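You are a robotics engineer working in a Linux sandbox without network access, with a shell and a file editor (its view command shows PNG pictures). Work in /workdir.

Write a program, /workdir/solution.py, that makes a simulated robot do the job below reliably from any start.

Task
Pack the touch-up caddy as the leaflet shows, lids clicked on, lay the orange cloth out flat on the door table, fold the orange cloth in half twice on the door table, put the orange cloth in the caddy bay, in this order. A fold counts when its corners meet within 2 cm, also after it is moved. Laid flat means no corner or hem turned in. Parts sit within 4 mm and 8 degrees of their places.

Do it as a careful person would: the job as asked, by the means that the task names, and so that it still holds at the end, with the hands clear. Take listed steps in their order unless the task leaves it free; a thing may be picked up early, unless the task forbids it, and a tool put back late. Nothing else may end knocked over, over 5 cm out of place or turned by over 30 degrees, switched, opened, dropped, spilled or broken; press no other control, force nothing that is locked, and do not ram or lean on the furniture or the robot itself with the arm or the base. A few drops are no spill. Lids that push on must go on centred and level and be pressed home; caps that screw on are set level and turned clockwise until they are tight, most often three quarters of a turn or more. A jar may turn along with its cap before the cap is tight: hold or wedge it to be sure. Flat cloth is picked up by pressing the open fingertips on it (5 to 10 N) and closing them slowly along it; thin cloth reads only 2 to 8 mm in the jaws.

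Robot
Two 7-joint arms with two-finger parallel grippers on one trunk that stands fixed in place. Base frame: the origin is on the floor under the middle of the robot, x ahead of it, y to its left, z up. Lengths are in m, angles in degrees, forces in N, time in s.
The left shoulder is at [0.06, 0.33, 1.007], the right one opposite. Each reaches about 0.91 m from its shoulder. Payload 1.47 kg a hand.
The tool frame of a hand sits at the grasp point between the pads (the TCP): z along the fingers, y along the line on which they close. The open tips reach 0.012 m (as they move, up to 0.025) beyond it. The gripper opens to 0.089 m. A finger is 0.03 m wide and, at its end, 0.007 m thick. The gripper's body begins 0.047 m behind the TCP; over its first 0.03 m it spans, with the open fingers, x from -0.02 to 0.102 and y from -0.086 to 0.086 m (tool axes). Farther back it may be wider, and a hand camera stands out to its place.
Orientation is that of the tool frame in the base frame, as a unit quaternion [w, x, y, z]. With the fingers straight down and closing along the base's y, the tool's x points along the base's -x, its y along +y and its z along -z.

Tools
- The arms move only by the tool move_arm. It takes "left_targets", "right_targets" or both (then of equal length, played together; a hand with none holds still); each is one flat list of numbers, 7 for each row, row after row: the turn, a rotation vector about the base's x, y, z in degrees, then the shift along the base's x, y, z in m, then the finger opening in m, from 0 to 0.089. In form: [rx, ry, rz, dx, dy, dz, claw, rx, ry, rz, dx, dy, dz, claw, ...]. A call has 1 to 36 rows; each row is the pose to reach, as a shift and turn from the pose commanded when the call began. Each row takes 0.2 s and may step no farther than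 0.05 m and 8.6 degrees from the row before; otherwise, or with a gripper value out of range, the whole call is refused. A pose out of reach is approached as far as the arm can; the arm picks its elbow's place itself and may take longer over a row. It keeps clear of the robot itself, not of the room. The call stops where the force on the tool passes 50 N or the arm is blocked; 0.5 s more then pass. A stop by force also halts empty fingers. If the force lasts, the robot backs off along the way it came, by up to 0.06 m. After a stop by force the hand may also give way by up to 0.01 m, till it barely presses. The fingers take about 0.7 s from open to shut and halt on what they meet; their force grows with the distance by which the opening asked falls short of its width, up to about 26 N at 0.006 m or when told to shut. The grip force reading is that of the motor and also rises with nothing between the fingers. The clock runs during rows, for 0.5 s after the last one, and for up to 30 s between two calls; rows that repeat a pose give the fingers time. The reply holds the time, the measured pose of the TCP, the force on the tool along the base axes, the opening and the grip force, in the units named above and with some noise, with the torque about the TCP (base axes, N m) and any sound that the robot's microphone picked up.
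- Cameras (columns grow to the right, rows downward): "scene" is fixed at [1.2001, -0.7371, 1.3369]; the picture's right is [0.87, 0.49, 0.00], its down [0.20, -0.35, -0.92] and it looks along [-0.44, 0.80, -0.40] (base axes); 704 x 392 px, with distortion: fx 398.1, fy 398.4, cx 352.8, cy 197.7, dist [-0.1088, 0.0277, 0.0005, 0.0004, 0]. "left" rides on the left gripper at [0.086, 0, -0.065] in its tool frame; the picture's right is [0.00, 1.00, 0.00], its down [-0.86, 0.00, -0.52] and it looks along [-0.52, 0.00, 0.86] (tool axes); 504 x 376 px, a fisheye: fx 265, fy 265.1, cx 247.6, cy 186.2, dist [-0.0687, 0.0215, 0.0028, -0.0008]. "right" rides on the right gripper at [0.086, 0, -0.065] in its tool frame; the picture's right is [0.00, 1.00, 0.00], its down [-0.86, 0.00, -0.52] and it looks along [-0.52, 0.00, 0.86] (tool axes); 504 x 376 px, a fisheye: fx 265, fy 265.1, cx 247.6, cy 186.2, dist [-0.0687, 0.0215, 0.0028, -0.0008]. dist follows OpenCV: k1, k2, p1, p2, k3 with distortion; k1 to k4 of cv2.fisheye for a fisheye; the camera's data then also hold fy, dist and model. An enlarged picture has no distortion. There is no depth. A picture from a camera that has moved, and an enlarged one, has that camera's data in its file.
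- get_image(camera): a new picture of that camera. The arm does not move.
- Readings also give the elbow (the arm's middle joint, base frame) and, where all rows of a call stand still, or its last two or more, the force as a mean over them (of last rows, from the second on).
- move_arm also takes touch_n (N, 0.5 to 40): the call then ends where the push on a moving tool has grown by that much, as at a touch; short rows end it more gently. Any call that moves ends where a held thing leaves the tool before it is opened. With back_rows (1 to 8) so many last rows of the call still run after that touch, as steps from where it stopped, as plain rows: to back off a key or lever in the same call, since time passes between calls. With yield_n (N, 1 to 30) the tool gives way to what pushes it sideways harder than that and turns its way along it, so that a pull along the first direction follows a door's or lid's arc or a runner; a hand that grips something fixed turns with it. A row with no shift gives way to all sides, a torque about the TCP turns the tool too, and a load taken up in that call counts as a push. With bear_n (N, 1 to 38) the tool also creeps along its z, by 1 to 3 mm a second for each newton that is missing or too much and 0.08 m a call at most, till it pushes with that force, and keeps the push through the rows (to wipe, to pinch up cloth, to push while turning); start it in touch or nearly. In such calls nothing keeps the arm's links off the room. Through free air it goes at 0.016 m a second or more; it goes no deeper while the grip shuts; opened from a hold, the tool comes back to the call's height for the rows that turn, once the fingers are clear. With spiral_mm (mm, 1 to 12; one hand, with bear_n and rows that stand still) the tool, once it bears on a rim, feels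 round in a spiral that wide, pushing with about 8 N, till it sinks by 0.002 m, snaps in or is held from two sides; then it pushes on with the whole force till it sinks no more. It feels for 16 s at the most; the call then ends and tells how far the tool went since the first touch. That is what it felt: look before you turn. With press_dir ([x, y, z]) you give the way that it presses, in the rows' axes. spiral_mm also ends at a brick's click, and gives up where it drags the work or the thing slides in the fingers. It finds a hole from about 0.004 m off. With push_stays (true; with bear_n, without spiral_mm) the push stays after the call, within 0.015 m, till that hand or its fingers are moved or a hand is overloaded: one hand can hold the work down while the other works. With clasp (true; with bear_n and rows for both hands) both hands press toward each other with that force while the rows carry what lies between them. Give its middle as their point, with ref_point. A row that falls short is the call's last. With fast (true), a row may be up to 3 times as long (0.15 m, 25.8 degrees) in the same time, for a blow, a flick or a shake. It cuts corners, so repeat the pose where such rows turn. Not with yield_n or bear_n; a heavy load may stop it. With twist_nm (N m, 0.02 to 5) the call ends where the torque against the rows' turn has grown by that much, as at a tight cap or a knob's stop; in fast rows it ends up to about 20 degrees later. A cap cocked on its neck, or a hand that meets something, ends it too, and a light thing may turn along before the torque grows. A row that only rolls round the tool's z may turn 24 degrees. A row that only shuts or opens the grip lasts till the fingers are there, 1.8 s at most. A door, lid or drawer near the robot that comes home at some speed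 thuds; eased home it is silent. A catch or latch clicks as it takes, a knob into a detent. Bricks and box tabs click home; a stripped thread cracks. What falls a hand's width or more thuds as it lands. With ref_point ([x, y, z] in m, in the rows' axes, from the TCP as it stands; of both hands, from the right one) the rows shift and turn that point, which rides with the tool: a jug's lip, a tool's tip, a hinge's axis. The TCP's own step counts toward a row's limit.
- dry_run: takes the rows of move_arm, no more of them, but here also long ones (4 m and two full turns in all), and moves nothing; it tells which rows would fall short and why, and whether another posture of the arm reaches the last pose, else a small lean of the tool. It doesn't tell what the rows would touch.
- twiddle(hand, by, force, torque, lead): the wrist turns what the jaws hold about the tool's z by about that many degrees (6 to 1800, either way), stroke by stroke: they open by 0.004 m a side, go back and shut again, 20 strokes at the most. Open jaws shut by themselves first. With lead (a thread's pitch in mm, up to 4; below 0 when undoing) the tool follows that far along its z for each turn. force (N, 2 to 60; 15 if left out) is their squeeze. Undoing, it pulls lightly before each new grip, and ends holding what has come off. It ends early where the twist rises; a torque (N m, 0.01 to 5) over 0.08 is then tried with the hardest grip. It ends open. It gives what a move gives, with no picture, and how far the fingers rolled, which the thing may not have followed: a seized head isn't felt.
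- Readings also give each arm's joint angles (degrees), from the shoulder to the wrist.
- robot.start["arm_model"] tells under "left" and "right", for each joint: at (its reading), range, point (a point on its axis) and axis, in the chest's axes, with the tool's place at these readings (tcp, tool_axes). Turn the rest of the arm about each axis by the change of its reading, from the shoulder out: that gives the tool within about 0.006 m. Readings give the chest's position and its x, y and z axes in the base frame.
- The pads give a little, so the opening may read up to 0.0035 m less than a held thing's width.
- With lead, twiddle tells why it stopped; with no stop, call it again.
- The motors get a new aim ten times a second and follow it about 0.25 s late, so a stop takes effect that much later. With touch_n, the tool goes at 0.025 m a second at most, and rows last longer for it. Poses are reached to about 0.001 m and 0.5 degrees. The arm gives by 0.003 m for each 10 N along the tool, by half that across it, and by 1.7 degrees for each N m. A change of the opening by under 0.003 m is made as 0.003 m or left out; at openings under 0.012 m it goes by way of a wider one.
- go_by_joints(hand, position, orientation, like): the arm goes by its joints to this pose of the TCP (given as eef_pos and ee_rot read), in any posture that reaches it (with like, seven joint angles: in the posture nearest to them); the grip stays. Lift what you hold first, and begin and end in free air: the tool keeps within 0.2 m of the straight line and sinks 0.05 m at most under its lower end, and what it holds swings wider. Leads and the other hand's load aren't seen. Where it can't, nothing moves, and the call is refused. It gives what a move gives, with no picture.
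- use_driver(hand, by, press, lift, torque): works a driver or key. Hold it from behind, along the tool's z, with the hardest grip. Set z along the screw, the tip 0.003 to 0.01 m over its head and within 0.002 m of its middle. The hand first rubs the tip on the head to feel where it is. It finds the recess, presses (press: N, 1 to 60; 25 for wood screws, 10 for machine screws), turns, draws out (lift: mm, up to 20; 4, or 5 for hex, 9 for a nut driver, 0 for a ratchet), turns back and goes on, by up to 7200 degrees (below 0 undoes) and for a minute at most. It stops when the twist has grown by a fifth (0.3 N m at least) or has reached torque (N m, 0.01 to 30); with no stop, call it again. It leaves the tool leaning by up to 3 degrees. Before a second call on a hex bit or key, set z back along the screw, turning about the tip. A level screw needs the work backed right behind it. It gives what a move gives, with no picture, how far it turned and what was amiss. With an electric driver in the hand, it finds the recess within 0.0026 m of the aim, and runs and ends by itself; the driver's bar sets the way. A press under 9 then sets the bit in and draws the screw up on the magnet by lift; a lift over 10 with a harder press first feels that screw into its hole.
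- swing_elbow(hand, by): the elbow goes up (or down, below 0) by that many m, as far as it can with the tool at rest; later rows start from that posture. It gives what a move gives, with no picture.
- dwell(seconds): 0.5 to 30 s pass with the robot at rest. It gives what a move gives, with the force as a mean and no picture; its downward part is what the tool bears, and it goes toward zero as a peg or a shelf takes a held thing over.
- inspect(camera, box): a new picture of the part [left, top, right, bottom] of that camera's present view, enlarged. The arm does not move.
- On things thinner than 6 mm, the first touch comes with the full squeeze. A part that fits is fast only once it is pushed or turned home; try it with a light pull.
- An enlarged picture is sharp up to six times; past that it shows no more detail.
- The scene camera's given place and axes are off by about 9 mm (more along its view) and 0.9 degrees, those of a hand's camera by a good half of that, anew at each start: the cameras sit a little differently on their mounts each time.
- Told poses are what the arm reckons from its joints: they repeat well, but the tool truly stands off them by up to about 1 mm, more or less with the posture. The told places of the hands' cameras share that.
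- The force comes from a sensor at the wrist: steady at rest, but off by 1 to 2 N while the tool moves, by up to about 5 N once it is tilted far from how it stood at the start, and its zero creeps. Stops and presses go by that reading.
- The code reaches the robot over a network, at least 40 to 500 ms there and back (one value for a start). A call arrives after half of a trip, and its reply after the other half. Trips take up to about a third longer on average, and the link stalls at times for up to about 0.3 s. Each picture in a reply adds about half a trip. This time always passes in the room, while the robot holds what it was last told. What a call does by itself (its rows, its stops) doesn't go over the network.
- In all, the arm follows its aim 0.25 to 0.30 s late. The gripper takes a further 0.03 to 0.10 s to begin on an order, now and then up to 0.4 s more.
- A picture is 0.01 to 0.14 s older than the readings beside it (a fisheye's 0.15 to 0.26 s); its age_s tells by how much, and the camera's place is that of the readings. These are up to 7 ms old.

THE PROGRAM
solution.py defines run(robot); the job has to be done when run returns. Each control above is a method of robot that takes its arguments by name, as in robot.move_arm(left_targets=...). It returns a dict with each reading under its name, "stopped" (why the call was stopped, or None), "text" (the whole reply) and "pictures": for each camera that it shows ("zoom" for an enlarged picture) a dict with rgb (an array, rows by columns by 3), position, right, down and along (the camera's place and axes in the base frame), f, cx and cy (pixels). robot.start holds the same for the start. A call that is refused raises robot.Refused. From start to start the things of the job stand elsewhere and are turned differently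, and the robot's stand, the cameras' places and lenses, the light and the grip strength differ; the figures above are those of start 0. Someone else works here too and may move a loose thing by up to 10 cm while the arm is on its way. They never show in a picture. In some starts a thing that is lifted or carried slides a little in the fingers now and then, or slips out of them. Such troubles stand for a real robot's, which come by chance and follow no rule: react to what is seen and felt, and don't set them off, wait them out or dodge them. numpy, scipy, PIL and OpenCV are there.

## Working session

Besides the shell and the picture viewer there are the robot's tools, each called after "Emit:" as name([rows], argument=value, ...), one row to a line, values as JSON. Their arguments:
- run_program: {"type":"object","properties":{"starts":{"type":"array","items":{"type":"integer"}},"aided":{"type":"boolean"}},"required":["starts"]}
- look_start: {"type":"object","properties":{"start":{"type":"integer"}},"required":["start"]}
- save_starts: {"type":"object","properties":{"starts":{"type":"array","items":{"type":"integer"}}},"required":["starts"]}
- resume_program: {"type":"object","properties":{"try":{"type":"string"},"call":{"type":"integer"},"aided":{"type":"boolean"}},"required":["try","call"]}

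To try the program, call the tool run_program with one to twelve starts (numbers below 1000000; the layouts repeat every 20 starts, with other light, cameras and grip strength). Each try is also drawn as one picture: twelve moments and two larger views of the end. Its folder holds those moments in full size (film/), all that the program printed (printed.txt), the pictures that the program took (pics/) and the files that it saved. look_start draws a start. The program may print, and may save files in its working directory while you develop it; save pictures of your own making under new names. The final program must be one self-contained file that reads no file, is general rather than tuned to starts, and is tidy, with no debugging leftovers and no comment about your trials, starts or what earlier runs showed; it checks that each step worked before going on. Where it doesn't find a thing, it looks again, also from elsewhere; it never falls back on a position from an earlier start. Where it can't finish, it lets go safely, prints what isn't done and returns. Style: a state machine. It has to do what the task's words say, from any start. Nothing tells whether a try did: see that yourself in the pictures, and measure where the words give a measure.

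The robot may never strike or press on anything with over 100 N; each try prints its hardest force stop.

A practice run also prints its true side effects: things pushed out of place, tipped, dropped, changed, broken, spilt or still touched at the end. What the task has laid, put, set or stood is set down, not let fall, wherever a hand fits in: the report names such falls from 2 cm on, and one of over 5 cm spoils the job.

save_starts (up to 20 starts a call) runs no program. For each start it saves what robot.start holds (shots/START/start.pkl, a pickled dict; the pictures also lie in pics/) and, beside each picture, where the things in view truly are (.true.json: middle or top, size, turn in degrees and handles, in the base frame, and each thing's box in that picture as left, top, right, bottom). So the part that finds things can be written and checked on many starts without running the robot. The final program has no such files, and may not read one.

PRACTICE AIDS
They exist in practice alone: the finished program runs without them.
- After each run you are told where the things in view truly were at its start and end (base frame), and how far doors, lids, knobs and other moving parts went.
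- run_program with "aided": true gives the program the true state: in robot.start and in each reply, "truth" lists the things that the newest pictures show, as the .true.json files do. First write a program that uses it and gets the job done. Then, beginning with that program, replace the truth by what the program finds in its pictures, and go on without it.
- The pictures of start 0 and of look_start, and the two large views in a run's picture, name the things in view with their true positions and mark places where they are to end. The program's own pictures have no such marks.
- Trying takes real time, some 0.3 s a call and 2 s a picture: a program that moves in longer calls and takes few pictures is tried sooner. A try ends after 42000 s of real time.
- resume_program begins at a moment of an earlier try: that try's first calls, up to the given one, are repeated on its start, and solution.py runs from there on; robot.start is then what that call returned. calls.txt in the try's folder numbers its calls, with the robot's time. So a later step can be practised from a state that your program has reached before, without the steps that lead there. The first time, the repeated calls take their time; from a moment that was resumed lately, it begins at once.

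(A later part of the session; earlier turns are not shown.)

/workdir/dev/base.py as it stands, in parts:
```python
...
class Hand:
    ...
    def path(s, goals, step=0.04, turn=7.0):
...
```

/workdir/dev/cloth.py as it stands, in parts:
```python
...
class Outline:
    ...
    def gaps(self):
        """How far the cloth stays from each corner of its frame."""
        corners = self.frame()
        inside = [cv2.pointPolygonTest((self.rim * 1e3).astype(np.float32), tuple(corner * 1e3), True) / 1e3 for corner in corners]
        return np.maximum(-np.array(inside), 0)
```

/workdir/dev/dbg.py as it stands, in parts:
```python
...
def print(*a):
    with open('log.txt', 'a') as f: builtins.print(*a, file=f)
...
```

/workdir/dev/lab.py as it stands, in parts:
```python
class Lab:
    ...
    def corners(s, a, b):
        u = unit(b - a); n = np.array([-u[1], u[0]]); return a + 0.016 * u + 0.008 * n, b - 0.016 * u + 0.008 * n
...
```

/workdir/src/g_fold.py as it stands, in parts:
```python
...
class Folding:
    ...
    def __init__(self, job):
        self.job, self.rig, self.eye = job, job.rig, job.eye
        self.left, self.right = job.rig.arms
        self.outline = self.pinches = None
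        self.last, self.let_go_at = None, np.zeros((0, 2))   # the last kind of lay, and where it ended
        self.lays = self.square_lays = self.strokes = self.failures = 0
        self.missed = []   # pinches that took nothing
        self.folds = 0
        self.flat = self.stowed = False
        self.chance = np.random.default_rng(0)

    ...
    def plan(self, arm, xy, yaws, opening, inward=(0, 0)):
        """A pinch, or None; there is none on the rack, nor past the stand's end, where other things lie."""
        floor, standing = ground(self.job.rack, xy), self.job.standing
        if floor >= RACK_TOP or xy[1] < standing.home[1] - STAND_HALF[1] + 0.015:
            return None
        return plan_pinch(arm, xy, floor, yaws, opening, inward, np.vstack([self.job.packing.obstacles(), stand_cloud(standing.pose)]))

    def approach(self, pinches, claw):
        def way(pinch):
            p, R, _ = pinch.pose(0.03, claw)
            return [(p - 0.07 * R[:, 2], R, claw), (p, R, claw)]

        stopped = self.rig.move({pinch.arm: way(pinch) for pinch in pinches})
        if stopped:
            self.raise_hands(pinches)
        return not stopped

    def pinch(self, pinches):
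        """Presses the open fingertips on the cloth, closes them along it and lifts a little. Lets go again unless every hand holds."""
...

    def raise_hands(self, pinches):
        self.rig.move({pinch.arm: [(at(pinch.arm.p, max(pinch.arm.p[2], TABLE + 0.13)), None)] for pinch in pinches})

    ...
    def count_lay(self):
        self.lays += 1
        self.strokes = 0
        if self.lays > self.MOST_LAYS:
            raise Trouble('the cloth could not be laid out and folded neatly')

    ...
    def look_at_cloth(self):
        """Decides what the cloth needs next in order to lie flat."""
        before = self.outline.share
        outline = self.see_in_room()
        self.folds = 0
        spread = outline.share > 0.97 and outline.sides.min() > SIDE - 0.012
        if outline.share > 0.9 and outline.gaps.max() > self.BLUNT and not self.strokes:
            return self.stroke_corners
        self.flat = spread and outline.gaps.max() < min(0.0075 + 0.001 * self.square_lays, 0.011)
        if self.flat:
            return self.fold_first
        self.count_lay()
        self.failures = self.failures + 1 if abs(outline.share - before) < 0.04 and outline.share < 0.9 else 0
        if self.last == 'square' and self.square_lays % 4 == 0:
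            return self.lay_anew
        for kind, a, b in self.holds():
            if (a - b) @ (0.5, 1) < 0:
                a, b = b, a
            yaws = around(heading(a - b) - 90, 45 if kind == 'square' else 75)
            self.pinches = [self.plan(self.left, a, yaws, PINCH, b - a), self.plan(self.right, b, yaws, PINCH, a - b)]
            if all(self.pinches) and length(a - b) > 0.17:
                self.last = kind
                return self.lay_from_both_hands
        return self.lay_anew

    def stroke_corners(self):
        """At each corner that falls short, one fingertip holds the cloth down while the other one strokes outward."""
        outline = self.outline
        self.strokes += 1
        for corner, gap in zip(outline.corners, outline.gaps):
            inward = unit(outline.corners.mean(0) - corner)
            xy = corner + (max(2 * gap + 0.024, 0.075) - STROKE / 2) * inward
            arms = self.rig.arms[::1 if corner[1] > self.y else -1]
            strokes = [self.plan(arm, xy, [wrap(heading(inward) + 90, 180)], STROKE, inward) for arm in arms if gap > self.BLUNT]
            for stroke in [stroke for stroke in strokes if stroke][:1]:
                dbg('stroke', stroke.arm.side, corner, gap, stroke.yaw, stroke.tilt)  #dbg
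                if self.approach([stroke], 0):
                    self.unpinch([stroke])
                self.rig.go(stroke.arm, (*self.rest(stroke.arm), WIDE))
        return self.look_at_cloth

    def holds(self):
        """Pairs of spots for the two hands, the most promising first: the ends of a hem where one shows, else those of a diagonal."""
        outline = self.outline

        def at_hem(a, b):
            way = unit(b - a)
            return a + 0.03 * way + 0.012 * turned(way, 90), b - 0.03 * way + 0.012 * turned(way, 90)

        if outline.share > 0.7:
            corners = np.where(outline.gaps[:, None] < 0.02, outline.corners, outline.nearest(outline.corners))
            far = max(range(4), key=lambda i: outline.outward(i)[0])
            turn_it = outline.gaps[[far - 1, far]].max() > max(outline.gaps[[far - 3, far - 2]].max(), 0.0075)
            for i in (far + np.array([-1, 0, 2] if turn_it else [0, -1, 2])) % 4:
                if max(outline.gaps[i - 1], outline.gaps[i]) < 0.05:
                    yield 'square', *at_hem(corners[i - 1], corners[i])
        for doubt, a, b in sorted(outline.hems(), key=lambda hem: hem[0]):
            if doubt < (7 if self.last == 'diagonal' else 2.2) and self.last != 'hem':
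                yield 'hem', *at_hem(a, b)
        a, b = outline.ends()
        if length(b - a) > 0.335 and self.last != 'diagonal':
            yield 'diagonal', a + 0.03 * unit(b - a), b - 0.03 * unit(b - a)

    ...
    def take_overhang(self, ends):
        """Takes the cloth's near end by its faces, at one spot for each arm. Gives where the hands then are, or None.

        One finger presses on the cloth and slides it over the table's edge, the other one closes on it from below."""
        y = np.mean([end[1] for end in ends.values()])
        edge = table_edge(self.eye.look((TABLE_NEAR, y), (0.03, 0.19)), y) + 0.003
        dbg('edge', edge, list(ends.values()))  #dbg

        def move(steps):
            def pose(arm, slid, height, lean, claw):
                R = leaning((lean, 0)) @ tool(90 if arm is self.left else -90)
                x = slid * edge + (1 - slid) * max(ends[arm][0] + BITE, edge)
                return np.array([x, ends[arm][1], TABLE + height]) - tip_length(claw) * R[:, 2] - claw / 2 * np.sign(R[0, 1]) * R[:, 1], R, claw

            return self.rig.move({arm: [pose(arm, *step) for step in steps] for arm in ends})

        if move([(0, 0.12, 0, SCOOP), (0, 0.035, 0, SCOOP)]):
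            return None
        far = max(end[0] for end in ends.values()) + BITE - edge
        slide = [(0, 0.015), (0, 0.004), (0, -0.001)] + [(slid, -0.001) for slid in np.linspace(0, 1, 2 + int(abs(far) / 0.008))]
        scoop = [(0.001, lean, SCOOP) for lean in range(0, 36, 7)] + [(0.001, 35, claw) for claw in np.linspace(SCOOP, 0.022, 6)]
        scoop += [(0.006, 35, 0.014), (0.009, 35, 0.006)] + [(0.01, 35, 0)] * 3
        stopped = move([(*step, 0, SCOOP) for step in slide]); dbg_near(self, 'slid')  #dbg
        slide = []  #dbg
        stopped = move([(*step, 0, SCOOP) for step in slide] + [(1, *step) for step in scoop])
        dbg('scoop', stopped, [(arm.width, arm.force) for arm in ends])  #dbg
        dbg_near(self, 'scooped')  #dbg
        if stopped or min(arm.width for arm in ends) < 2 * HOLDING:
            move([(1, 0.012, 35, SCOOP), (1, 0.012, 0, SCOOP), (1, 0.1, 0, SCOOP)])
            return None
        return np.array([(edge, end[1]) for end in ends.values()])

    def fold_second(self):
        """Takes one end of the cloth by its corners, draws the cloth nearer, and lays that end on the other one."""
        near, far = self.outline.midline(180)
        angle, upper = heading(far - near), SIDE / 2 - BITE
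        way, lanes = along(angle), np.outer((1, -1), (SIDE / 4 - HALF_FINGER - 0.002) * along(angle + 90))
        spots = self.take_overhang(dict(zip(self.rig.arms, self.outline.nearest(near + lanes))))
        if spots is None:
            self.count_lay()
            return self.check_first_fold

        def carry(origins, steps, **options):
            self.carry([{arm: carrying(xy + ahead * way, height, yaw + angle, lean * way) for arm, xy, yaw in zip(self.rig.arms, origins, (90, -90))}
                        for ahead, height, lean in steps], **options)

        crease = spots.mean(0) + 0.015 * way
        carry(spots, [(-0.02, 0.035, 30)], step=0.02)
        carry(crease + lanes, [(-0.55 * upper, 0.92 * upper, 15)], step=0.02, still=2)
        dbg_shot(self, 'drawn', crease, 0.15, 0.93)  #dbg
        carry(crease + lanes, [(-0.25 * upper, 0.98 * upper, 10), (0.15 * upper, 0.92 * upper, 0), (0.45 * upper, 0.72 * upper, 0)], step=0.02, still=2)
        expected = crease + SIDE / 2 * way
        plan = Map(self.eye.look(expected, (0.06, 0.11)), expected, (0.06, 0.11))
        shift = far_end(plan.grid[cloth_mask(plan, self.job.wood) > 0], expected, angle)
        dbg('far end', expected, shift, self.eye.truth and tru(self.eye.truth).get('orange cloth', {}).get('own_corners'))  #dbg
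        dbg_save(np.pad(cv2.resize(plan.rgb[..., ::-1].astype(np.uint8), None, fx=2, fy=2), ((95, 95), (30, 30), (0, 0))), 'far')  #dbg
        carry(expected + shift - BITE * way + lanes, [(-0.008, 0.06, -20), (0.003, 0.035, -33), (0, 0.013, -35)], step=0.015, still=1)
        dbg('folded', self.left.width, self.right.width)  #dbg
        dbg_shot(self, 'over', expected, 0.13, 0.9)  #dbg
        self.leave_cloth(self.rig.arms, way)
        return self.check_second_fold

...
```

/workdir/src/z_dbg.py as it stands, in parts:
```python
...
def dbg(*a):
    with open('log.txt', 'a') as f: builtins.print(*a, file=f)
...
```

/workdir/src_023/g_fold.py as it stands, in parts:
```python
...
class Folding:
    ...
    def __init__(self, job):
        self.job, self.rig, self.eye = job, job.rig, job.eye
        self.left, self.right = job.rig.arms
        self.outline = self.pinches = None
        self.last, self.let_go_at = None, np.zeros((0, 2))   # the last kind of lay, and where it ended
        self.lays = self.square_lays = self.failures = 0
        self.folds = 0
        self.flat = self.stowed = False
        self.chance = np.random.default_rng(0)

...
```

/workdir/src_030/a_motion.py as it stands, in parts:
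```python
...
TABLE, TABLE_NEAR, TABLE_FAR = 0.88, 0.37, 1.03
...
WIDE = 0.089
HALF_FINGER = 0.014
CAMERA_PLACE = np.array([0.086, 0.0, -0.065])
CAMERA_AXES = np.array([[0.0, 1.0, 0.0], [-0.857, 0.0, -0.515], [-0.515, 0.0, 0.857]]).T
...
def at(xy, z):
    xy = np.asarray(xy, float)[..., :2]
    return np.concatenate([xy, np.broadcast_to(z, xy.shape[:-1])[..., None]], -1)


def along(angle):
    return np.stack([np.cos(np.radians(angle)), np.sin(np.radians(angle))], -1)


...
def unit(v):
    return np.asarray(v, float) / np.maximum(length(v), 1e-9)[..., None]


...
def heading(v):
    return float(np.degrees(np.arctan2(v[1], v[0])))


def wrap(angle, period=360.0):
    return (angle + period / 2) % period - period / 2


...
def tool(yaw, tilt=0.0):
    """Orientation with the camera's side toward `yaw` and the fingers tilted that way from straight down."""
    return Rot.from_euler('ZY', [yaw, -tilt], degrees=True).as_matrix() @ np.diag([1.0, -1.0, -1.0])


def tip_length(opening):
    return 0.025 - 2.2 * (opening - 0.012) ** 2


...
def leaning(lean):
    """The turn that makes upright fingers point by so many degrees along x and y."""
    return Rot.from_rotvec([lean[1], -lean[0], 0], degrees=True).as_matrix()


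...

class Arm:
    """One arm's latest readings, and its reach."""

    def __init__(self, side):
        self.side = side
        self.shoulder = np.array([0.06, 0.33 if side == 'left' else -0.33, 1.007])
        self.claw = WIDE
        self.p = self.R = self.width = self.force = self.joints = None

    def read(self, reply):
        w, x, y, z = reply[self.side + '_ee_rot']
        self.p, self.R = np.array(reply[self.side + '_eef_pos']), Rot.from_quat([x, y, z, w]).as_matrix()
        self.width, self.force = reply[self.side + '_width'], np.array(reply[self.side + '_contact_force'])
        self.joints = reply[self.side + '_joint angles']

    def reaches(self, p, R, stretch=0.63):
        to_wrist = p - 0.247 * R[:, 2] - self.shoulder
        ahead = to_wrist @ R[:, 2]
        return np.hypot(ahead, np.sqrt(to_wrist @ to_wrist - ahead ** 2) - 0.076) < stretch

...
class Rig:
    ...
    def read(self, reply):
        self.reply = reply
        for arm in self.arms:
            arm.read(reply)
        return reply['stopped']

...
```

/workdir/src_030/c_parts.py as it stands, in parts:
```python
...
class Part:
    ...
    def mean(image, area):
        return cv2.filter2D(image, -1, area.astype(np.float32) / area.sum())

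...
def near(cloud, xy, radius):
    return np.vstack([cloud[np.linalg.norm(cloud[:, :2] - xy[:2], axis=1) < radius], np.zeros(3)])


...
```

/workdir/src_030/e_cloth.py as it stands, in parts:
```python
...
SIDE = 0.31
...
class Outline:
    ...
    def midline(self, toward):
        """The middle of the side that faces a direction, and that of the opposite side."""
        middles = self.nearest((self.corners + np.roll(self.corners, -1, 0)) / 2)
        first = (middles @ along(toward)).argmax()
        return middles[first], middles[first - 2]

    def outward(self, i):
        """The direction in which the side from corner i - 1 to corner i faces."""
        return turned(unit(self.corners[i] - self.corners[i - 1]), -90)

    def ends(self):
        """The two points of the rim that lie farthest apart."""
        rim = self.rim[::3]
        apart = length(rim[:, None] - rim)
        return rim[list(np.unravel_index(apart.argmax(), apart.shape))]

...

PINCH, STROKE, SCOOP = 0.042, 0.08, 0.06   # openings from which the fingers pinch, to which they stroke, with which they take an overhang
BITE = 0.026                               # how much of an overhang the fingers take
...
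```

View /workdir/tmp/z.png

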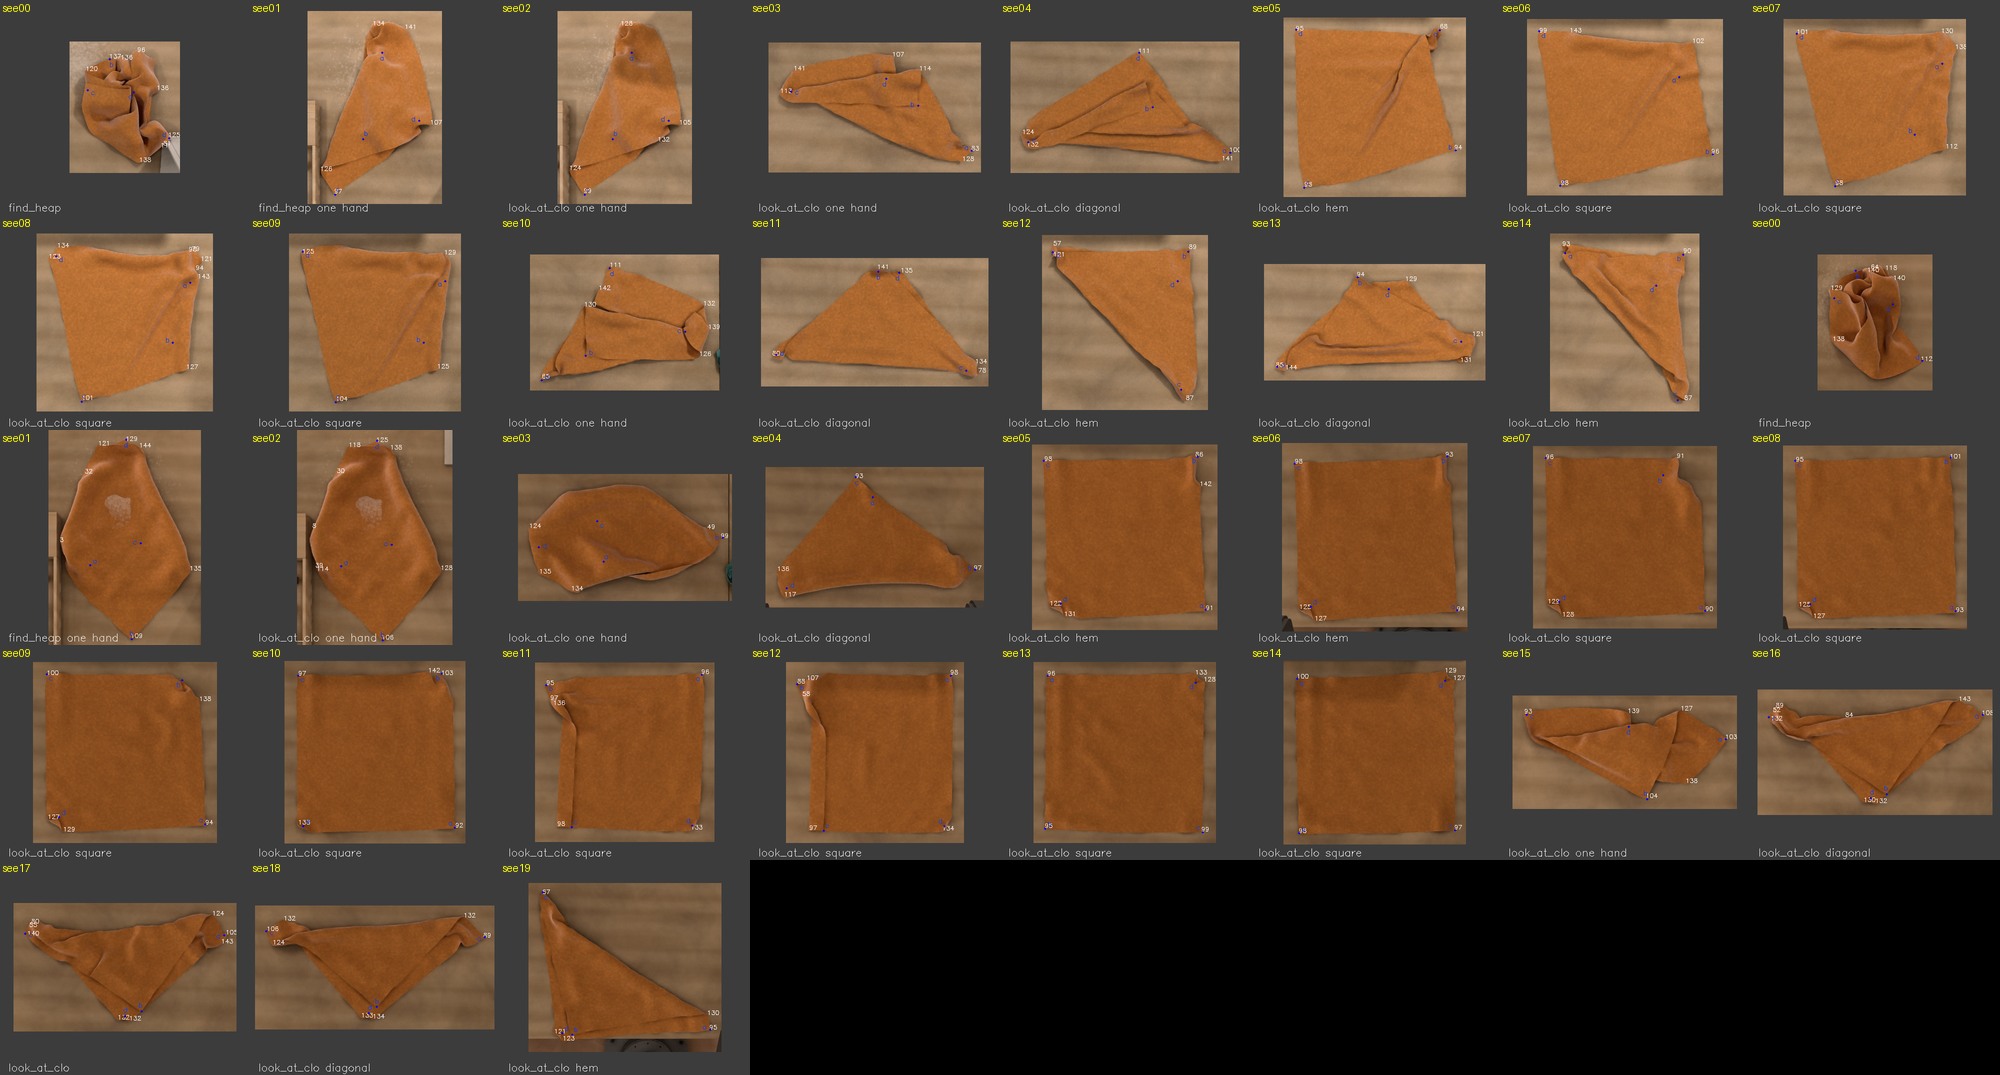

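```bash
cd /workdir; cat > tmp/strokes.py <<'E'
import re,glob,pickle,numpy as np,sys
from collections import Counter
def load(f):
    out=[]
    with open(f,'rb') as h:
        while True:
            try: out.append(pickle.load(h))
            except EOFError: return out
tr=Counter()
for d in sorted(sum([glob.glob('runs/%s_start*'%r) for r in sys.argv[1:]],[])):
    try: O={o['n']:o for o in load(d+'/outlines.pkl')}
    except Exception: continue
    L=open(d+'/log.txt').read().split('\n'); last=None; pend=[]; seq=[]
    for l in L:
        if l.startswith('SEE'):
            n=int(l.split()[1]); o=O[n]
            for (arm,c,g,yaw,tilt) in pend:
                k=np.linalg.norm(last['C'][:,:2]-c,axis=1).argmin()
                print(d[5:],last['n'],arm,'gap %2d'%(g*1e3),'tilt',tilt,'corner off %2d z %2d -> off %2d z %2d'%(1e3*np.linalg.norm(last['C'][k,:2]-c),1e3*last['C'][k,2]-880,1e3*np.linalg.norm(o['C'][k,:2]-c),1e3*o['C'][k,2]-880))
            pend=[]; last=o
        m=re.match(r'stroke (\w+) \[(.*)\] (\S+) (\S+) (\S+)',l)
        if m: pend.append((m[1][0],np.array(m[2].split(),float),float(m[3]),float(m[4]),int(float(m[5]))))
E
python tmp/strokes.py 028 030 | awk '$5>=9'; for d in runs/028_start* runs/030_start*; do echo -n "${d:5} "; awk '/^SEE/{ if($3=="look_at_cloth"||$3=="find_heap"){k=$4; for(i=1;i<=NF;i++) if($i=="share") s=$(i+1); printf "%s%d ", substr(k,1,1), s*100}} /^> stroke/{printf "~"} /^> fold_first/{printf "FOLD"; exit}' $d/log.txt; echo; done
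```

```text
028_start41 7 l gap  9 tilt 0 corner off  7 z  2 -> off 38 z  2
028_start43 3 r gap 10 tilt 0 corner off  8 z  1 -> off 38 z  1
028_start43 3 r gap 23 tilt 0 corner off 45 z  1 -> off 44 z  1
028_start44 4 r gap  9 tilt 2 corner off  9 z  3 -> off 60 z  3
028_start47 6 l gap 19 tilt 0 corner off 15 z  1 -> off 51 z  1
028_start49 5 r gap 13 tilt 2 corner off 15 z  1 -> off 43 z  1
028_start53 5 r gap 13 tilt 0 corner off 16 z 11 -> off 67 z  6
028_start53 7 r gap 14 tilt 0 corner off 13 z  1 -> off 38 z  1
028_start53 7 r gap 10 tilt 8 corner off 32 z  1 -> off 16 z  1
028_start53 7 l gap 32 tilt 0 corner off 42 z  1 -> off 55 z  7
028_start53 10 r gap  9 tilt 10 corner off  8 z  4 -> off 49 z  4
028_start53 10 l gap  9 tilt 0 corner off 12 z  1 -> off 26 z  2
028_start53 10 l gap 39 tilt 0 corner off 45 z  1 -> off 53 z  1
028_start53 12 r gap 25 tilt 4 corner off 30 z  1 -> off 40 z  1
028_start53 12 l gap 43 tilt 0 corner off 55 z  1 -> off 46 z  1
028_start53 14 r gap 19 tilt 0 corner off 25 z 13 -> off 87 z 12
028_start53 14 l gap 16 tilt 0 corner off 43 z  3 -> off 42 z  1
028_start56 6 l gap 23 tilt 0 corner off 39 z  1 -> off 27 z  1
028_start56 8 r gap 11 tilt 10 corner off 10 z  1 -> off 17 z  1
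028_start57 5 r gap 10 tilt 0 corner off 16 z  1 -> off 24 z -32
028_start57 5 l gap 12 tilt 0 corner off 11 z  2 -> off 50 z  2
030_start21 13 r gap 20 tilt 0 corner off 25 z 23 -> off 25 z 23
030_start21 15 r gap 13 tilt 0 corner off 18 z 22 -> off 36 z 15
030_start23 11 r gap 45 tilt 0 corner off 67 z  1 -> off 22 z  1
030_start25 5 l gap 23 tilt 0 corner off 53 z  1 -> off 39 z  1
030_start26 12 r gap  9 tilt 0 corner off  9 z  1 -> off 22 z  1
030_start29 18 l gap 10 tilt 0 corner off  8 z  1 -> off 38 z  1
030_start30 5 l gap 26 tilt 0 corner off 40 z 16 -> off  8 z 14
030_start30 7 l gap 25 tilt 0 corner off 40 z 14 -> off  3 z 15
030_start30 7 r gap 33 tilt 6 corner off 71 z  1 -> off 26 z  1
030_start30 9 l gap 25 tilt 0 corner off 39 z 15 -> off 61 z 21
030_start30 9 r gap 30 tilt 6 corner off 32 z  1 -> off 39 z  1
030_start30 11 r gap 15 tilt 0 corner off 18 z 21 -> off 67 z 22
030_start30 11 l gap 15 tilt 0 corner off 38 z  4 -> off 72 z  4
030_start30 13 r gap 15 tilt 8 corner off 22 z  8 -> off 59 z  8
030_start35 9 r gap 13 tilt 6 corner off 12 z  1 -> off 12 z  1
030_start39 11 r gap 20 tilt 0 corner off 29 z  1 -> off 38 z  1
030_start39 18 r gap 28 tilt 0 corner off 42 z  5 -> off 13 z  1
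030_start40 8 r gap 24 tilt 0 corner off 62 z  1 -> off 58 z  1
030_start40 8 r gap 12 tilt 0 corner off 15 z  2 -> off 35 z  3
030_start40 10 r gap  9 tilt 8 corner off 11 z  1 -> off 36 z  1
030_start40 22 r gap 38 tilt 0 corner off 58 z  1 -> off 58 z  1
028_start41 N20 o45 o45 o50 d48 h100 ~h100 s101 ~s102 FOLD
028_start42 N24 o17 o27 o33 o31 o30 h75 s97 ~s97 s102 FOLD
028_start43 N31 N31 o82 s96 ~s101 FOLD
028_start44 N29 o52 o53 o48 h98 ~h101 FOLD
028_start45 N27 o43 o43 o64 d64 h99 ~h100 FOLD
028_start47 N29 o32 o32 o34 h53 d59 h97 ~h95 s102 ~s101 FOLD
028_start49 N31 o47 o47 o54 d57 h99 ~h100 FOLD
028_start51 N31 o20 o19 o40 d70 h100 ~h100 FOLD
028_start53 N28 o37 o38 o55 d59 h98 ~h88 s95 ~s97 s89 s93 ~s94 s91 ~s92 s91 ~s92 
028_start56 N20 o27 o27 o29 o31 d55 h97 ~h100 s91 ~s93 s88 s86 s101 ~s101 FOLD
028_start57 N29 o46 o47 o58 d61 h98 ~h89 s101 ~s101 FOLD
028_start58 N27 o35 o35 o31 o36 d33 o41 d45 h44 d48 h66 
030_start21 N20 o49 o49 o75 s100 ~s101 FOLD
030_start22 N25 o42 o43 o42 d46 h85 s85 s77 s72 s72 o44 d47 h49 d44 h37 
030_start23 N31 N30 o73 h102 ~h102 FOLD
030_start25 N27 o41 o42 o44 d50 h97 ~h94 s101 ~s102 FOLD
030_start26 N20 o32 o32 o44 d49 h50 d50 h52 d46 h48 d52 h86 s100 ~s101 FOLD
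030_start29 N32 o44 o45 o50 d59 h98 ~h100 FOLD
030_start30 N28 o66 o66 o56 d50 h100 ~h100 s98 ~s101 s98 ~s100 s91 ~s93 s102 ~s102 o45 d43 N44 d44 h47 
030_start32 N25 o45 o46 o36 d52 h55 d45 h89 s101 ~s102 FOLD
030_start35 N18 o36 o36 o41 d37 d45 h64 d40 h72 s98 ~s98 FOLD
030_start37 N29 o39 o44 o44 o36 d56 h100 FOLD
030_start39 N29 o59 o59 o49 d62 h101 FOLD
030_start40 N27 N28 o50 d59 h101 FOLD
```

```bash
cd /workdir; grep -h -B3 "!move" runs/030_start*/log.txt | grep -E -B2 "other arm|out of reach|blocked|force" | cut -c1-330 | head -90
```

```text
> stroke_corners 332.9
stroke right [ 0.417 -0.019] 0.020718876493338274 -51.108183401712466 0.0
  !move 336.3 {'right': array([ -4., -19.,  79.])} ['right hand out of reach, approached as far as the arm can: row 8 (row 8: the arm would meet the other arm; short by 0.021 m and 3.0 degrees)']
--
> stroke_corners 309.9
stroke right [ 0.421 -0.037] 0.015649606935699237 -49.428286337301586 0.0
  !move 312.8 {'right': array([-0., -3., 72.])} ['right hand out of reach, approached as far as the arm can: row 8 (row 8: the arm would meet the other arm; short by 0.004 m and 1.0 degrees)']
--
> stroke_corners 337.4
stroke right [ 0.415 -0.027] 0.00746102905033247 -46.080704299076956 0.0
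  !move 340.7 {'right': array([-0., -6., 73.])} ['right hand out of reach, approached as far as the arm can: row 8 (row 8: the arm would meet the other arm; short by 0.007 m and 1.0 degrees)']
--
> stroke_corners 202.2
stroke right [ 0.384 -0.035] 0.024373232910542348 -49.9070687759845 0.0
  !move 205.9 {'right': array([ -1., -10.,  74.])} ['right hand out of reach, approached as far as the arm can: row 8 (row 8: the arm would meet the other arm; short by 0.01 m and 2.0 degrees)']
--
> stroke_corners 478.0
stroke right [ 0.372 -0.05 ] 0.03864250802989017 -50.12427035774172 0.0
  !move 481.7 {'right': array([ -1., -10.,  75.])} ['right hand out of reach, approached as far as the arm can: row 8 (row 8: the arm would meet the other arm; short by 0.011 m and 2.0 degrees)']
```

```bash
cd /workdir; python - <<'E'
s=open('src/g_fold.py').read()
a=s.index("    def stroke_corners(self):"); b=s.index("    def holds(self):")
s=s[:a]+'''    def stroke_corners(self):
        """At each corner that falls short, one hand holds the cloth down while a fingertip of the other one strokes outward."""
        outline = self.outline
        self.stroked = outline.gaps.max()
        for corner, gap in zip(outline.corners[outline.gaps > self.BLUNT], outline.gaps[outline.gaps > self.BLUNT]):
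            inward = unit(outline.corners.mean(0) - corner)
            arm, other = self.rig.arms[::1 if inward[1] < 0 else -1]
            yaw, first = wrap(heading(inward) + 90, 180), corner + max(2 * gap + 0.024, 0.075) * inward

            def stroke(xy, height, lean):
                return one_finger(xy, height + FINGERTIP * np.sin(np.radians(lean)), leaning(-lean * inward) @ tool(yaw), WIDE, inward)

            lean = next((lean for lean in range(8, 33, 4) if arm.reaches(*stroke(corner, 0, lean)[:2])), None)
            hold = self.plan(other, corner + 0.34 * inward, [yaw], 0.01)
            dbg('stroke', arm.side, corner, gap, yaw, lean, bool(hold))  #dbg
            if lean and hold and self.plan(arm, corner + 0.04 * inward, [yaw], WIDE):
                steps = [(first, 0.008, 0.008), (first, 0.008, -0.004), (first, -0.0015, -0.004)]
                steps += [(xy, -0.0015, -0.004) for xy in np.linspace(first, corner, 8)] + [(corner, 0.01, -0.004), (corner, 0.03, 0.03)]
                if not self.rig.move({arm: [stroke(first, height, lean) for height in (0.1, 0.03)], other: [hold.pose(height, 0.01) for height in (0.1, 0.03)]}):
                    self.rig.move({arm: [stroke(xy, height, lean) for xy, height, _ in steps], other: [hold.pose(height, 0.01) for *_, height in steps]})
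                self.raise_hands(self.rig.arms)
        return self.look_at_cloth

'''+s[b:]
s=s.replace("self.raise_hands(pinches)","self.raise_hands(pinch.arm for pinch in pinches)")
s=s.replace('''    def raise_hands(self, pinches):
        self.rig.move({pinch.arm: [(at(pinch.arm.p, max(pinch.arm.p[2], TABLE + 0.13)), None)] for pinch in pinches})''','''    def raise_hands(self, arms):
        self.rig.move({arm: [(at(arm.p, max(arm.p[2], TABLE + 0.13)), None)] for arm in arms})''')
s=s.replace("self.lays = self.square_lays = self.strokes = self.failures = 0","self.lays = self.square_lays = self.failures = 0\n        self.stroked = np.inf   # the worst corner before the last strokes since the last lay")
s=s.replace("        self.strokes = 0\n","        self.stroked = np.inf\n")
s=s.replace("if outline.share > 0.9 and outline.gaps.max() > self.BLUNT and not self.strokes:","if outline.share > 0.9 and self.BLUNT < outline.gaps.max() < min(self.stroked - 0.004, 0.05):")
s=s.replace('''            for i in (far + np.array([-1, 0, 2] if turn_it else [0, -1, 2])) % 4:
''','''            flaws = outline.gaps + np.roll(outline.gaps, 1) + abs(outline.sides - SIDE)
            for i in (far + np.array([-1, 0, 2] if turn_it else [0, -1, 2])) % 4 if outline.share > 0.93 else flaws.argsort():
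''')
s=s.replace('''                R = leaning((lean, 0)) @ tool(90 if arm is self.left else -90)
                x = slid * edge + (1 - slid) * max(ends[arm][0] + BITE, edge)
                return np.array([x, ends[arm][1], TABLE + height]) - tip_length(claw) * R[:, 2] - claw / 2 * np.sign(R[0, 1]) * R[:, 1], R, claw
''','''                R = leaning((lean, 0)) @ tool((90 if arm is self.left else -90) + (1 - slid) * angle)
                first = ends[arm] + BITE * along(angle)
                return one_finger(first + slid * (edge - first[0]) * along(0), height, R, claw, along(0))
''')
s=s.replace('''        dbg('edge', edge, list(ends.values()))  #dbg
''','''        near, far = self.outline.midline(180)
        angle = heading(far - near)
        dbg('edge', edge, list(ends.values()), angle)  #dbg
''')
s=s.replace("        far = max(end[0] for end in ends.values()) + BITE - edge\n","").replace("2 + int(abs(far) / 0.008)","2 + int(abs(near[0] + BITE - edge) / 0.008)")
s=s.replace("        return np.array([(edge, end[1]) for end in ends.values()])","        return np.array([(edge, end[1] + BITE * along(angle)[1]) for end in ends.values()])")
open('src/g_fold.py','w').write(s)
s=open('src/a_motion.py').read()
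s=s.replace("HALF_FINGER = 0.014\n","HALF_FINGER, FINGERTIP = 0.014, 0.007   # half a finger's width; the thickness of its end\n")
s=s.replace('''class Arm:
''','''def one_finger(xy, height, R, claw, side):
    """Pose that has the inner edge of one fingertip, the one on that side, that high over a spot of the table."""
    return at(xy, TABLE + height) - tip_length(claw) * R[:, 2] - np.sign(R[:2, 1] @ side) * claw / 2 * R[:, 1], R, claw


class Arm:
''')
open('src/a_motion.py','w').write(s)
s=open('src/e_cloth.py').read()
s=s.replace("PINCH, STROKE, SCOOP = 0.042, 0.08, 0.06   # openings from which the fingers pinch, to which they stroke, with which they take an overhang","PINCH, SCOOP = 0.042, 0.06                 # openings from which the fingers pinch, and take an overhang")
open('src/e_cloth.py','w').write(s)
E
cat dev/x9.py; ls runs/028_start*/drops.pkl | wc -l
```

```text
import traceback
class Dropped(Exception): pass
RNG = None; DROPPED = set()
def dbg_carry(s, route):
    if DBG['state'] != 'seat_part' or not DBG['drops'] or id(s.seat) in DROPPED or RNG.random() > 0.65: return route
    DROPPED.add(id(s.seat)); n = len(route); k = int(n * RNG.uniform(0.15, 1) ** 0.6); wide = s.way.span + 0.005
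    dbg('   DROP at row', k, 'of', n, 'route', (np.array([p for p, R in route[::2]]) * 1e3).round().astype(int).tolist())
    s.rig.go(s.arm, *route[:k], *[(*g, wide) for g in (route + route[-1:] * 2)[k:k + 2]], step=0.025); raise Dropped
def collect(job):
    s, rig, eye = job.packing, job.rig, job.eye; part = s.way.part; rig.go(s.arm, (s.arm.p + 0.05 * UP, None)); pics = []; things = {}
    for side in (0, 0.13, -0.13):
        middle = placed(job.rack, (-0.09, 0))
        rig.go(s.arm, (at(s.arm.p, max(s.arm.p[2], 1.02)), None), (*eye.pose(at(middle + (0.03 if side else -0.06, side), 1.27), 0, 25), WIDE), still=1)
        pics.append(eye.look(middle, 0.19).picture)
        if not side: things = eye.truth
    name = {'lid': 'jar lid', 'marker': 'stain marker', 'jar': part.colour + ' touch-up jar', 'stick': part.colour + ' wax stick'}[part.kind.name]
    known = [p.pose for p in s.seated() + s.loose if p is not part and p.kind is part.kind and p.colour == part.colour]
    t = max([t for t in things if t['name'] == name], key=lambda t: min([length(k[:2] - t['centre'][:2]) for k in known] + [1]))
    dbg('   LANDED', name, t['centre'], t['yaw'], t['tilt'], t['foot_top_z'])
    c = np.array(t['centre']); regular = t['tilt'] < 3 and abs(t['foot_top_z'][0] - ground(job.rack, c)) < 0.002
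    for off in [] if regular else [(-0.04, 0), (0.03, 0.07), (0.03, -0.07)]:
        rig.go(s.arm, (*eye.pose(at(c[:2] + off, 1.13), 10, 28), WIDE), still=1); pics.append(eye.look(c, 0.06, c[2]).picture)
    with open('drops.pkl', 'ab') as f: pickle.dump(dict(pics=pics, things=things, t=t, mount=eye.mount, rack=job.rack, wood=job.wood, seats=[(x.kind.name, x.colour, x.spot, x.filled) for x in s.seats]), f)
    return regular
def run(robot):
    global RNG
    job = Job(robot); state = dbg_begin(job, job.get_ready); errors = 0; Folding.MOST_LAYS = 9; folds = 0
    RNG = np.random.default_rng(int(robot.start['pictures']['left']['rgb'].astype(int).sum())); DBG['drops'] = RNG.random() < 0.72; dbg('drops', DBG['drops'])
    while state:
        try:
            dbg_state(job, state)
            if state.__name__ == 'look_at_cloth' and folds: state = job.standing.bring_back
            folds += state.__name__ == 'fold_second'
            if state.__name__ == 'put_back' and job.rig.left.width < job.packing.way.span - 0.005: dbg('   REAL SLIP'); raise Dropped
            state = state()
        except Dropped:
            s = job.packing; state = s.survey_parts
            try: regular = collect(job)
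            except Exception: dbg('ERROR', traceback.format_exc()[-600:]); regular = False
            if not regular:
                s.seats = [x for x in s.seats if x is not s.seat and not (s.seat.kind is JAR and x.kind is LID and x.spot[1] == s.seat.spot[1])]
        except Exception as e:
            dbg('ERROR', traceback.format_exc()[-600:]); errors += 1
            if errors > 2: break
            owner = state.__self__
            state = job.standing.note_place if owner is job.packing and job.wood is not None else job.give_up
    dbg('UNDONE', job.undone(), job.rig.reply['time_s'])
12
```

```bash
cd /workdir; grep -h -E "LANDED|REAL SLIP" runs/028_start*/log.txt | cut -c1-130 | sort -k2,4 ; cat > tmp/drops.py <<'E'
import pickle,glob,numpy as np
def load(f):
    out=[]
    with open(f,'rb') as h:
        while True:
            try: out.append(pickle.load(h))
            except EOFError: return out
def all_drops(pat='028'):
    D=[]
    for f in sorted(glob.glob('/workdir/runs/%s_start*/drops.pkl'%pat)):
        for k,d in enumerate(load(f)): d['id']='%s.%d'%(f.split('start')[1].split('/')[0],k); D.append(d)
    return D
E
python - <<'E'
import sys; sys.path.insert(0,'tmp')
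from drops import *
D=all_drops(); print(len(D), sum(len(d['pics'])==6 for d in D)); print(D[0]['t']); print(D[0]['pics'][0]['rgb'].shape, D[0]['pics'][0]['f'])
E
```

```text
   REAL SLIP
   REAL SLIP
   LANDED jar lid [0.53, 0.562, 0.891] 90.0 0 [0.885, 0.897]
   LANDED jar lid [0.53, 0.58, 0.891] 90.0 0 [0.885, 0.897]
   LANDED jar lid [0.554, 0.685, 0.891] 94.0 0 [0.885, 0.897]
   LANDED jar lid [0.582, 0.746, 0.891] 55.0 0 [0.885, 0.897]
   LANDED jar lid [0.584, 0.748, 0.891] 99.0 0 [0.885, 0.897]
   LANDED jar lid [0.59, 0.614, 0.891] 137.0 0 [0.885, 0.897]
   LANDED jar lid [0.595, 0.614, 0.891] 135.0 0 [0.885, 0.897]
   LANDED jar lid [0.598, 0.683, 0.891] 73.0 0 [0.885, 0.897]
   LANDED jar lid [0.602, 0.742, 0.891] 144.0 180 [0.885, 0.897]
   LANDED jar lid [0.609, 0.612, 0.891] 154.0 0 [0.885, 0.897]
   LANDED jar lid [0.614, 0.609, 0.9] 137.0 34 [0.881, 0.92]
   LANDED jar lid [0.742, 0.751, 0.928] -160.0 0 [0.922, 0.934]
   LANDED sage touch-up jar [0.578, 0.65, 0.903] 123.0 90 [0.882, 0.923]
   LANDED sage touch-up jar [0.585, 0.625, 0.906] 93.0 0 [0.885, 0.928]
   LANDED sage touch-up jar [0.585, 0.634, 0.903] 108.0 90 [0.879, 0.926]
   LANDED sage touch-up jar [0.588, 0.67, 0.906] 96.0 0 [0.885, 0.928]
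   LANDED sage touch-up jar [0.589, 0.676, 0.903] 90.0 90 [0.884, 0.921]
   LANDED sage wax stick [0.591, 0.688, 0.892] 90.0 0 [0.885, 0.899]
   LANDED sage wax stick [0.595, 0.684, 0.892] 90.0 0 [0.885, 0.899]
   LANDED sage wax stick [0.604, 0.641, 0.892] -115.0 90 [0.885, 0.899]
   LANDED sage wax stick [0.641, 0.682, 0.911] 89.0 0 [0.904, 0.918]
   LANDED sage wax stick [0.655, 0.687, 0.905] -107.0 33 [0.885, 0.925]
   LANDED sage wax stick [0.687, 0.693, 0.911] 96.0 0 [0.904, 0.918]
   LANDED sage wax stick [0.691, 0.58, 0.911] -70.0 0 [0.904, 0.918]
   LANDED stain marker [0.563, 0.646, 0.899] 122.0 77 [0.881, 0.917]
   LANDED stain marker [0.577, 0.707, 0.892] 101.0 89 [0.883, 0.902]
   LANDED stain marker [0.612, 0.616, 0.921] 92.0 0 [0.885, 0.957]
   LANDED walnut touch-up jar [0.504, 0.73, 0.902] 3.0 90 [0.882, 0.923]
   LANDED walnut touch-up jar [0.568, 0.738, 0.906] 111.0 0 [0.885, 0.928]
   LANDED walnut touch-up jar [0.58, 0.743, 0.906] 99.0 0 [0.885, 0.928]
   LANDED walnut touch-up jar [0.587, 0.706, 0.903] 89.0 90 [0.88, 0.925]
   LANDED walnut wax stick [0.589, 0.663, 0.892] 89.0 0 [0.885, 0.899]
   LANDED walnut wax stick [0.611, 0.686, 0.892] 90.0 0 [0.885, 0.899]
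   LANDED walnut wax stick [0.618, 0.672, 0.892] 90.0 0 [0.885, 0.899]
   LANDED walnut wax stick [0.622, 0.697, 0.892] 90.0 0 [0.885, 0.899]
   LANDED walnut wax stick [0.646, 0.704, 0.911] 73.0 0 [0.904, 0.918]
   LANDED walnut wax stick [0.651, 0.707, 0.911] 73.0 0 [0.904, 0.918]
   LANDED walnut wax stick [0.684, 0.732, 0.911] 74.0 0 [0.904, 0.918]
   LANDED white touch-up jar [0.472, 0.745, 0.906] 95.0 0 [0.885, 0.928]
   LANDED white touch-up jar [0.518, 0.735, 0.903] 22.0 90 [0.878, 0.927]
   LANDED white touch-up jar [0.569, 0.631, 0.906] 94.0 0 [0.885, 0.928]
   LANDED white touch-up jar [0.577, 0.566, 0.918] 84.0 0 [0.897, 0.94]
   LANDED white touch-up jar [0.581, 0.618, 0.906] 94.0 0 [0.885, 0.928]
   LANDED white touch-up jar [0.589, 0.51, 0.903] 91.0 90 [0.881, 0.924]
   LANDED white touch-up jar [0.59, 0.605, 0.903] 91.0 90 [0.88, 0.925]
   LANDED white touch-up jar [0.609, 0.607, 0.906] 96.0 0 [0.885, 0.928]
   LANDED white wax stick [0.617, 0.564, 0.892] 90.0 0 [0.885, 0.899]
   LANDED white wax stick [0.645, 0.635, 0.911] 79.0 0 [0.904, 0.918]
   LANDED white wax stick [0.647, 0.628, 0.911] 79.0 0 [0.904, 0.918]
   LANDED white wax stick [0.649, 0.586, 0.911] 81.0 0 [0.904, 0.918]
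   LANDED white wax stick [0.661, 0.616, 0.904] 88.0 33 [0.885, 0.924]
   LANDED white wax stick [0.664, 0.616, 0.905] 83.0 33 [0.885, 0.924]
   LANDED white wax stick [0.674, 0.612, 0.911] 79.0 0 [0.904, 0.918]
   LANDED white wax stick [0.677, 0.615, 0.911] 74.0 0 [0.904, 0.918]
54 18
{'name': 'white wax stick', 'centre': [0.647, 0.628, 0.911], 'size': [0.048, 0.014, 0.014], 'yaw': 79.0, 'tilt': 0, 'foot_top_z': [0.904, 0.918]}
(504, 504, 3) 384.3
```

```bash
cd /workdir; python - <<'E'
import sys; sys.path.insert(0,'tmp')
from drops import *
import cv2
D=[d for d in all_drops() if len(d['pics'])==6]; T=[]
for d in D:
    row=[cv2.resize(d['pics'][k]['rgb'][...,::-1],(220,220),interpolation=cv2.INTER_AREA) for k in (0,3,4)]
    cv2.putText(row[1],d['id']+' '+d['t']['name'][:10]+' %d'%d['t']['tilt'],(2,14),0,0.45,(0,255,255)); T.append(np.hstack(row))
cv2.imwrite('tmp/z.png',np.vstack([np.hstack(T[i:i+3]) for i in range(0,18,3)]))
E
```

```text
(no output)
```

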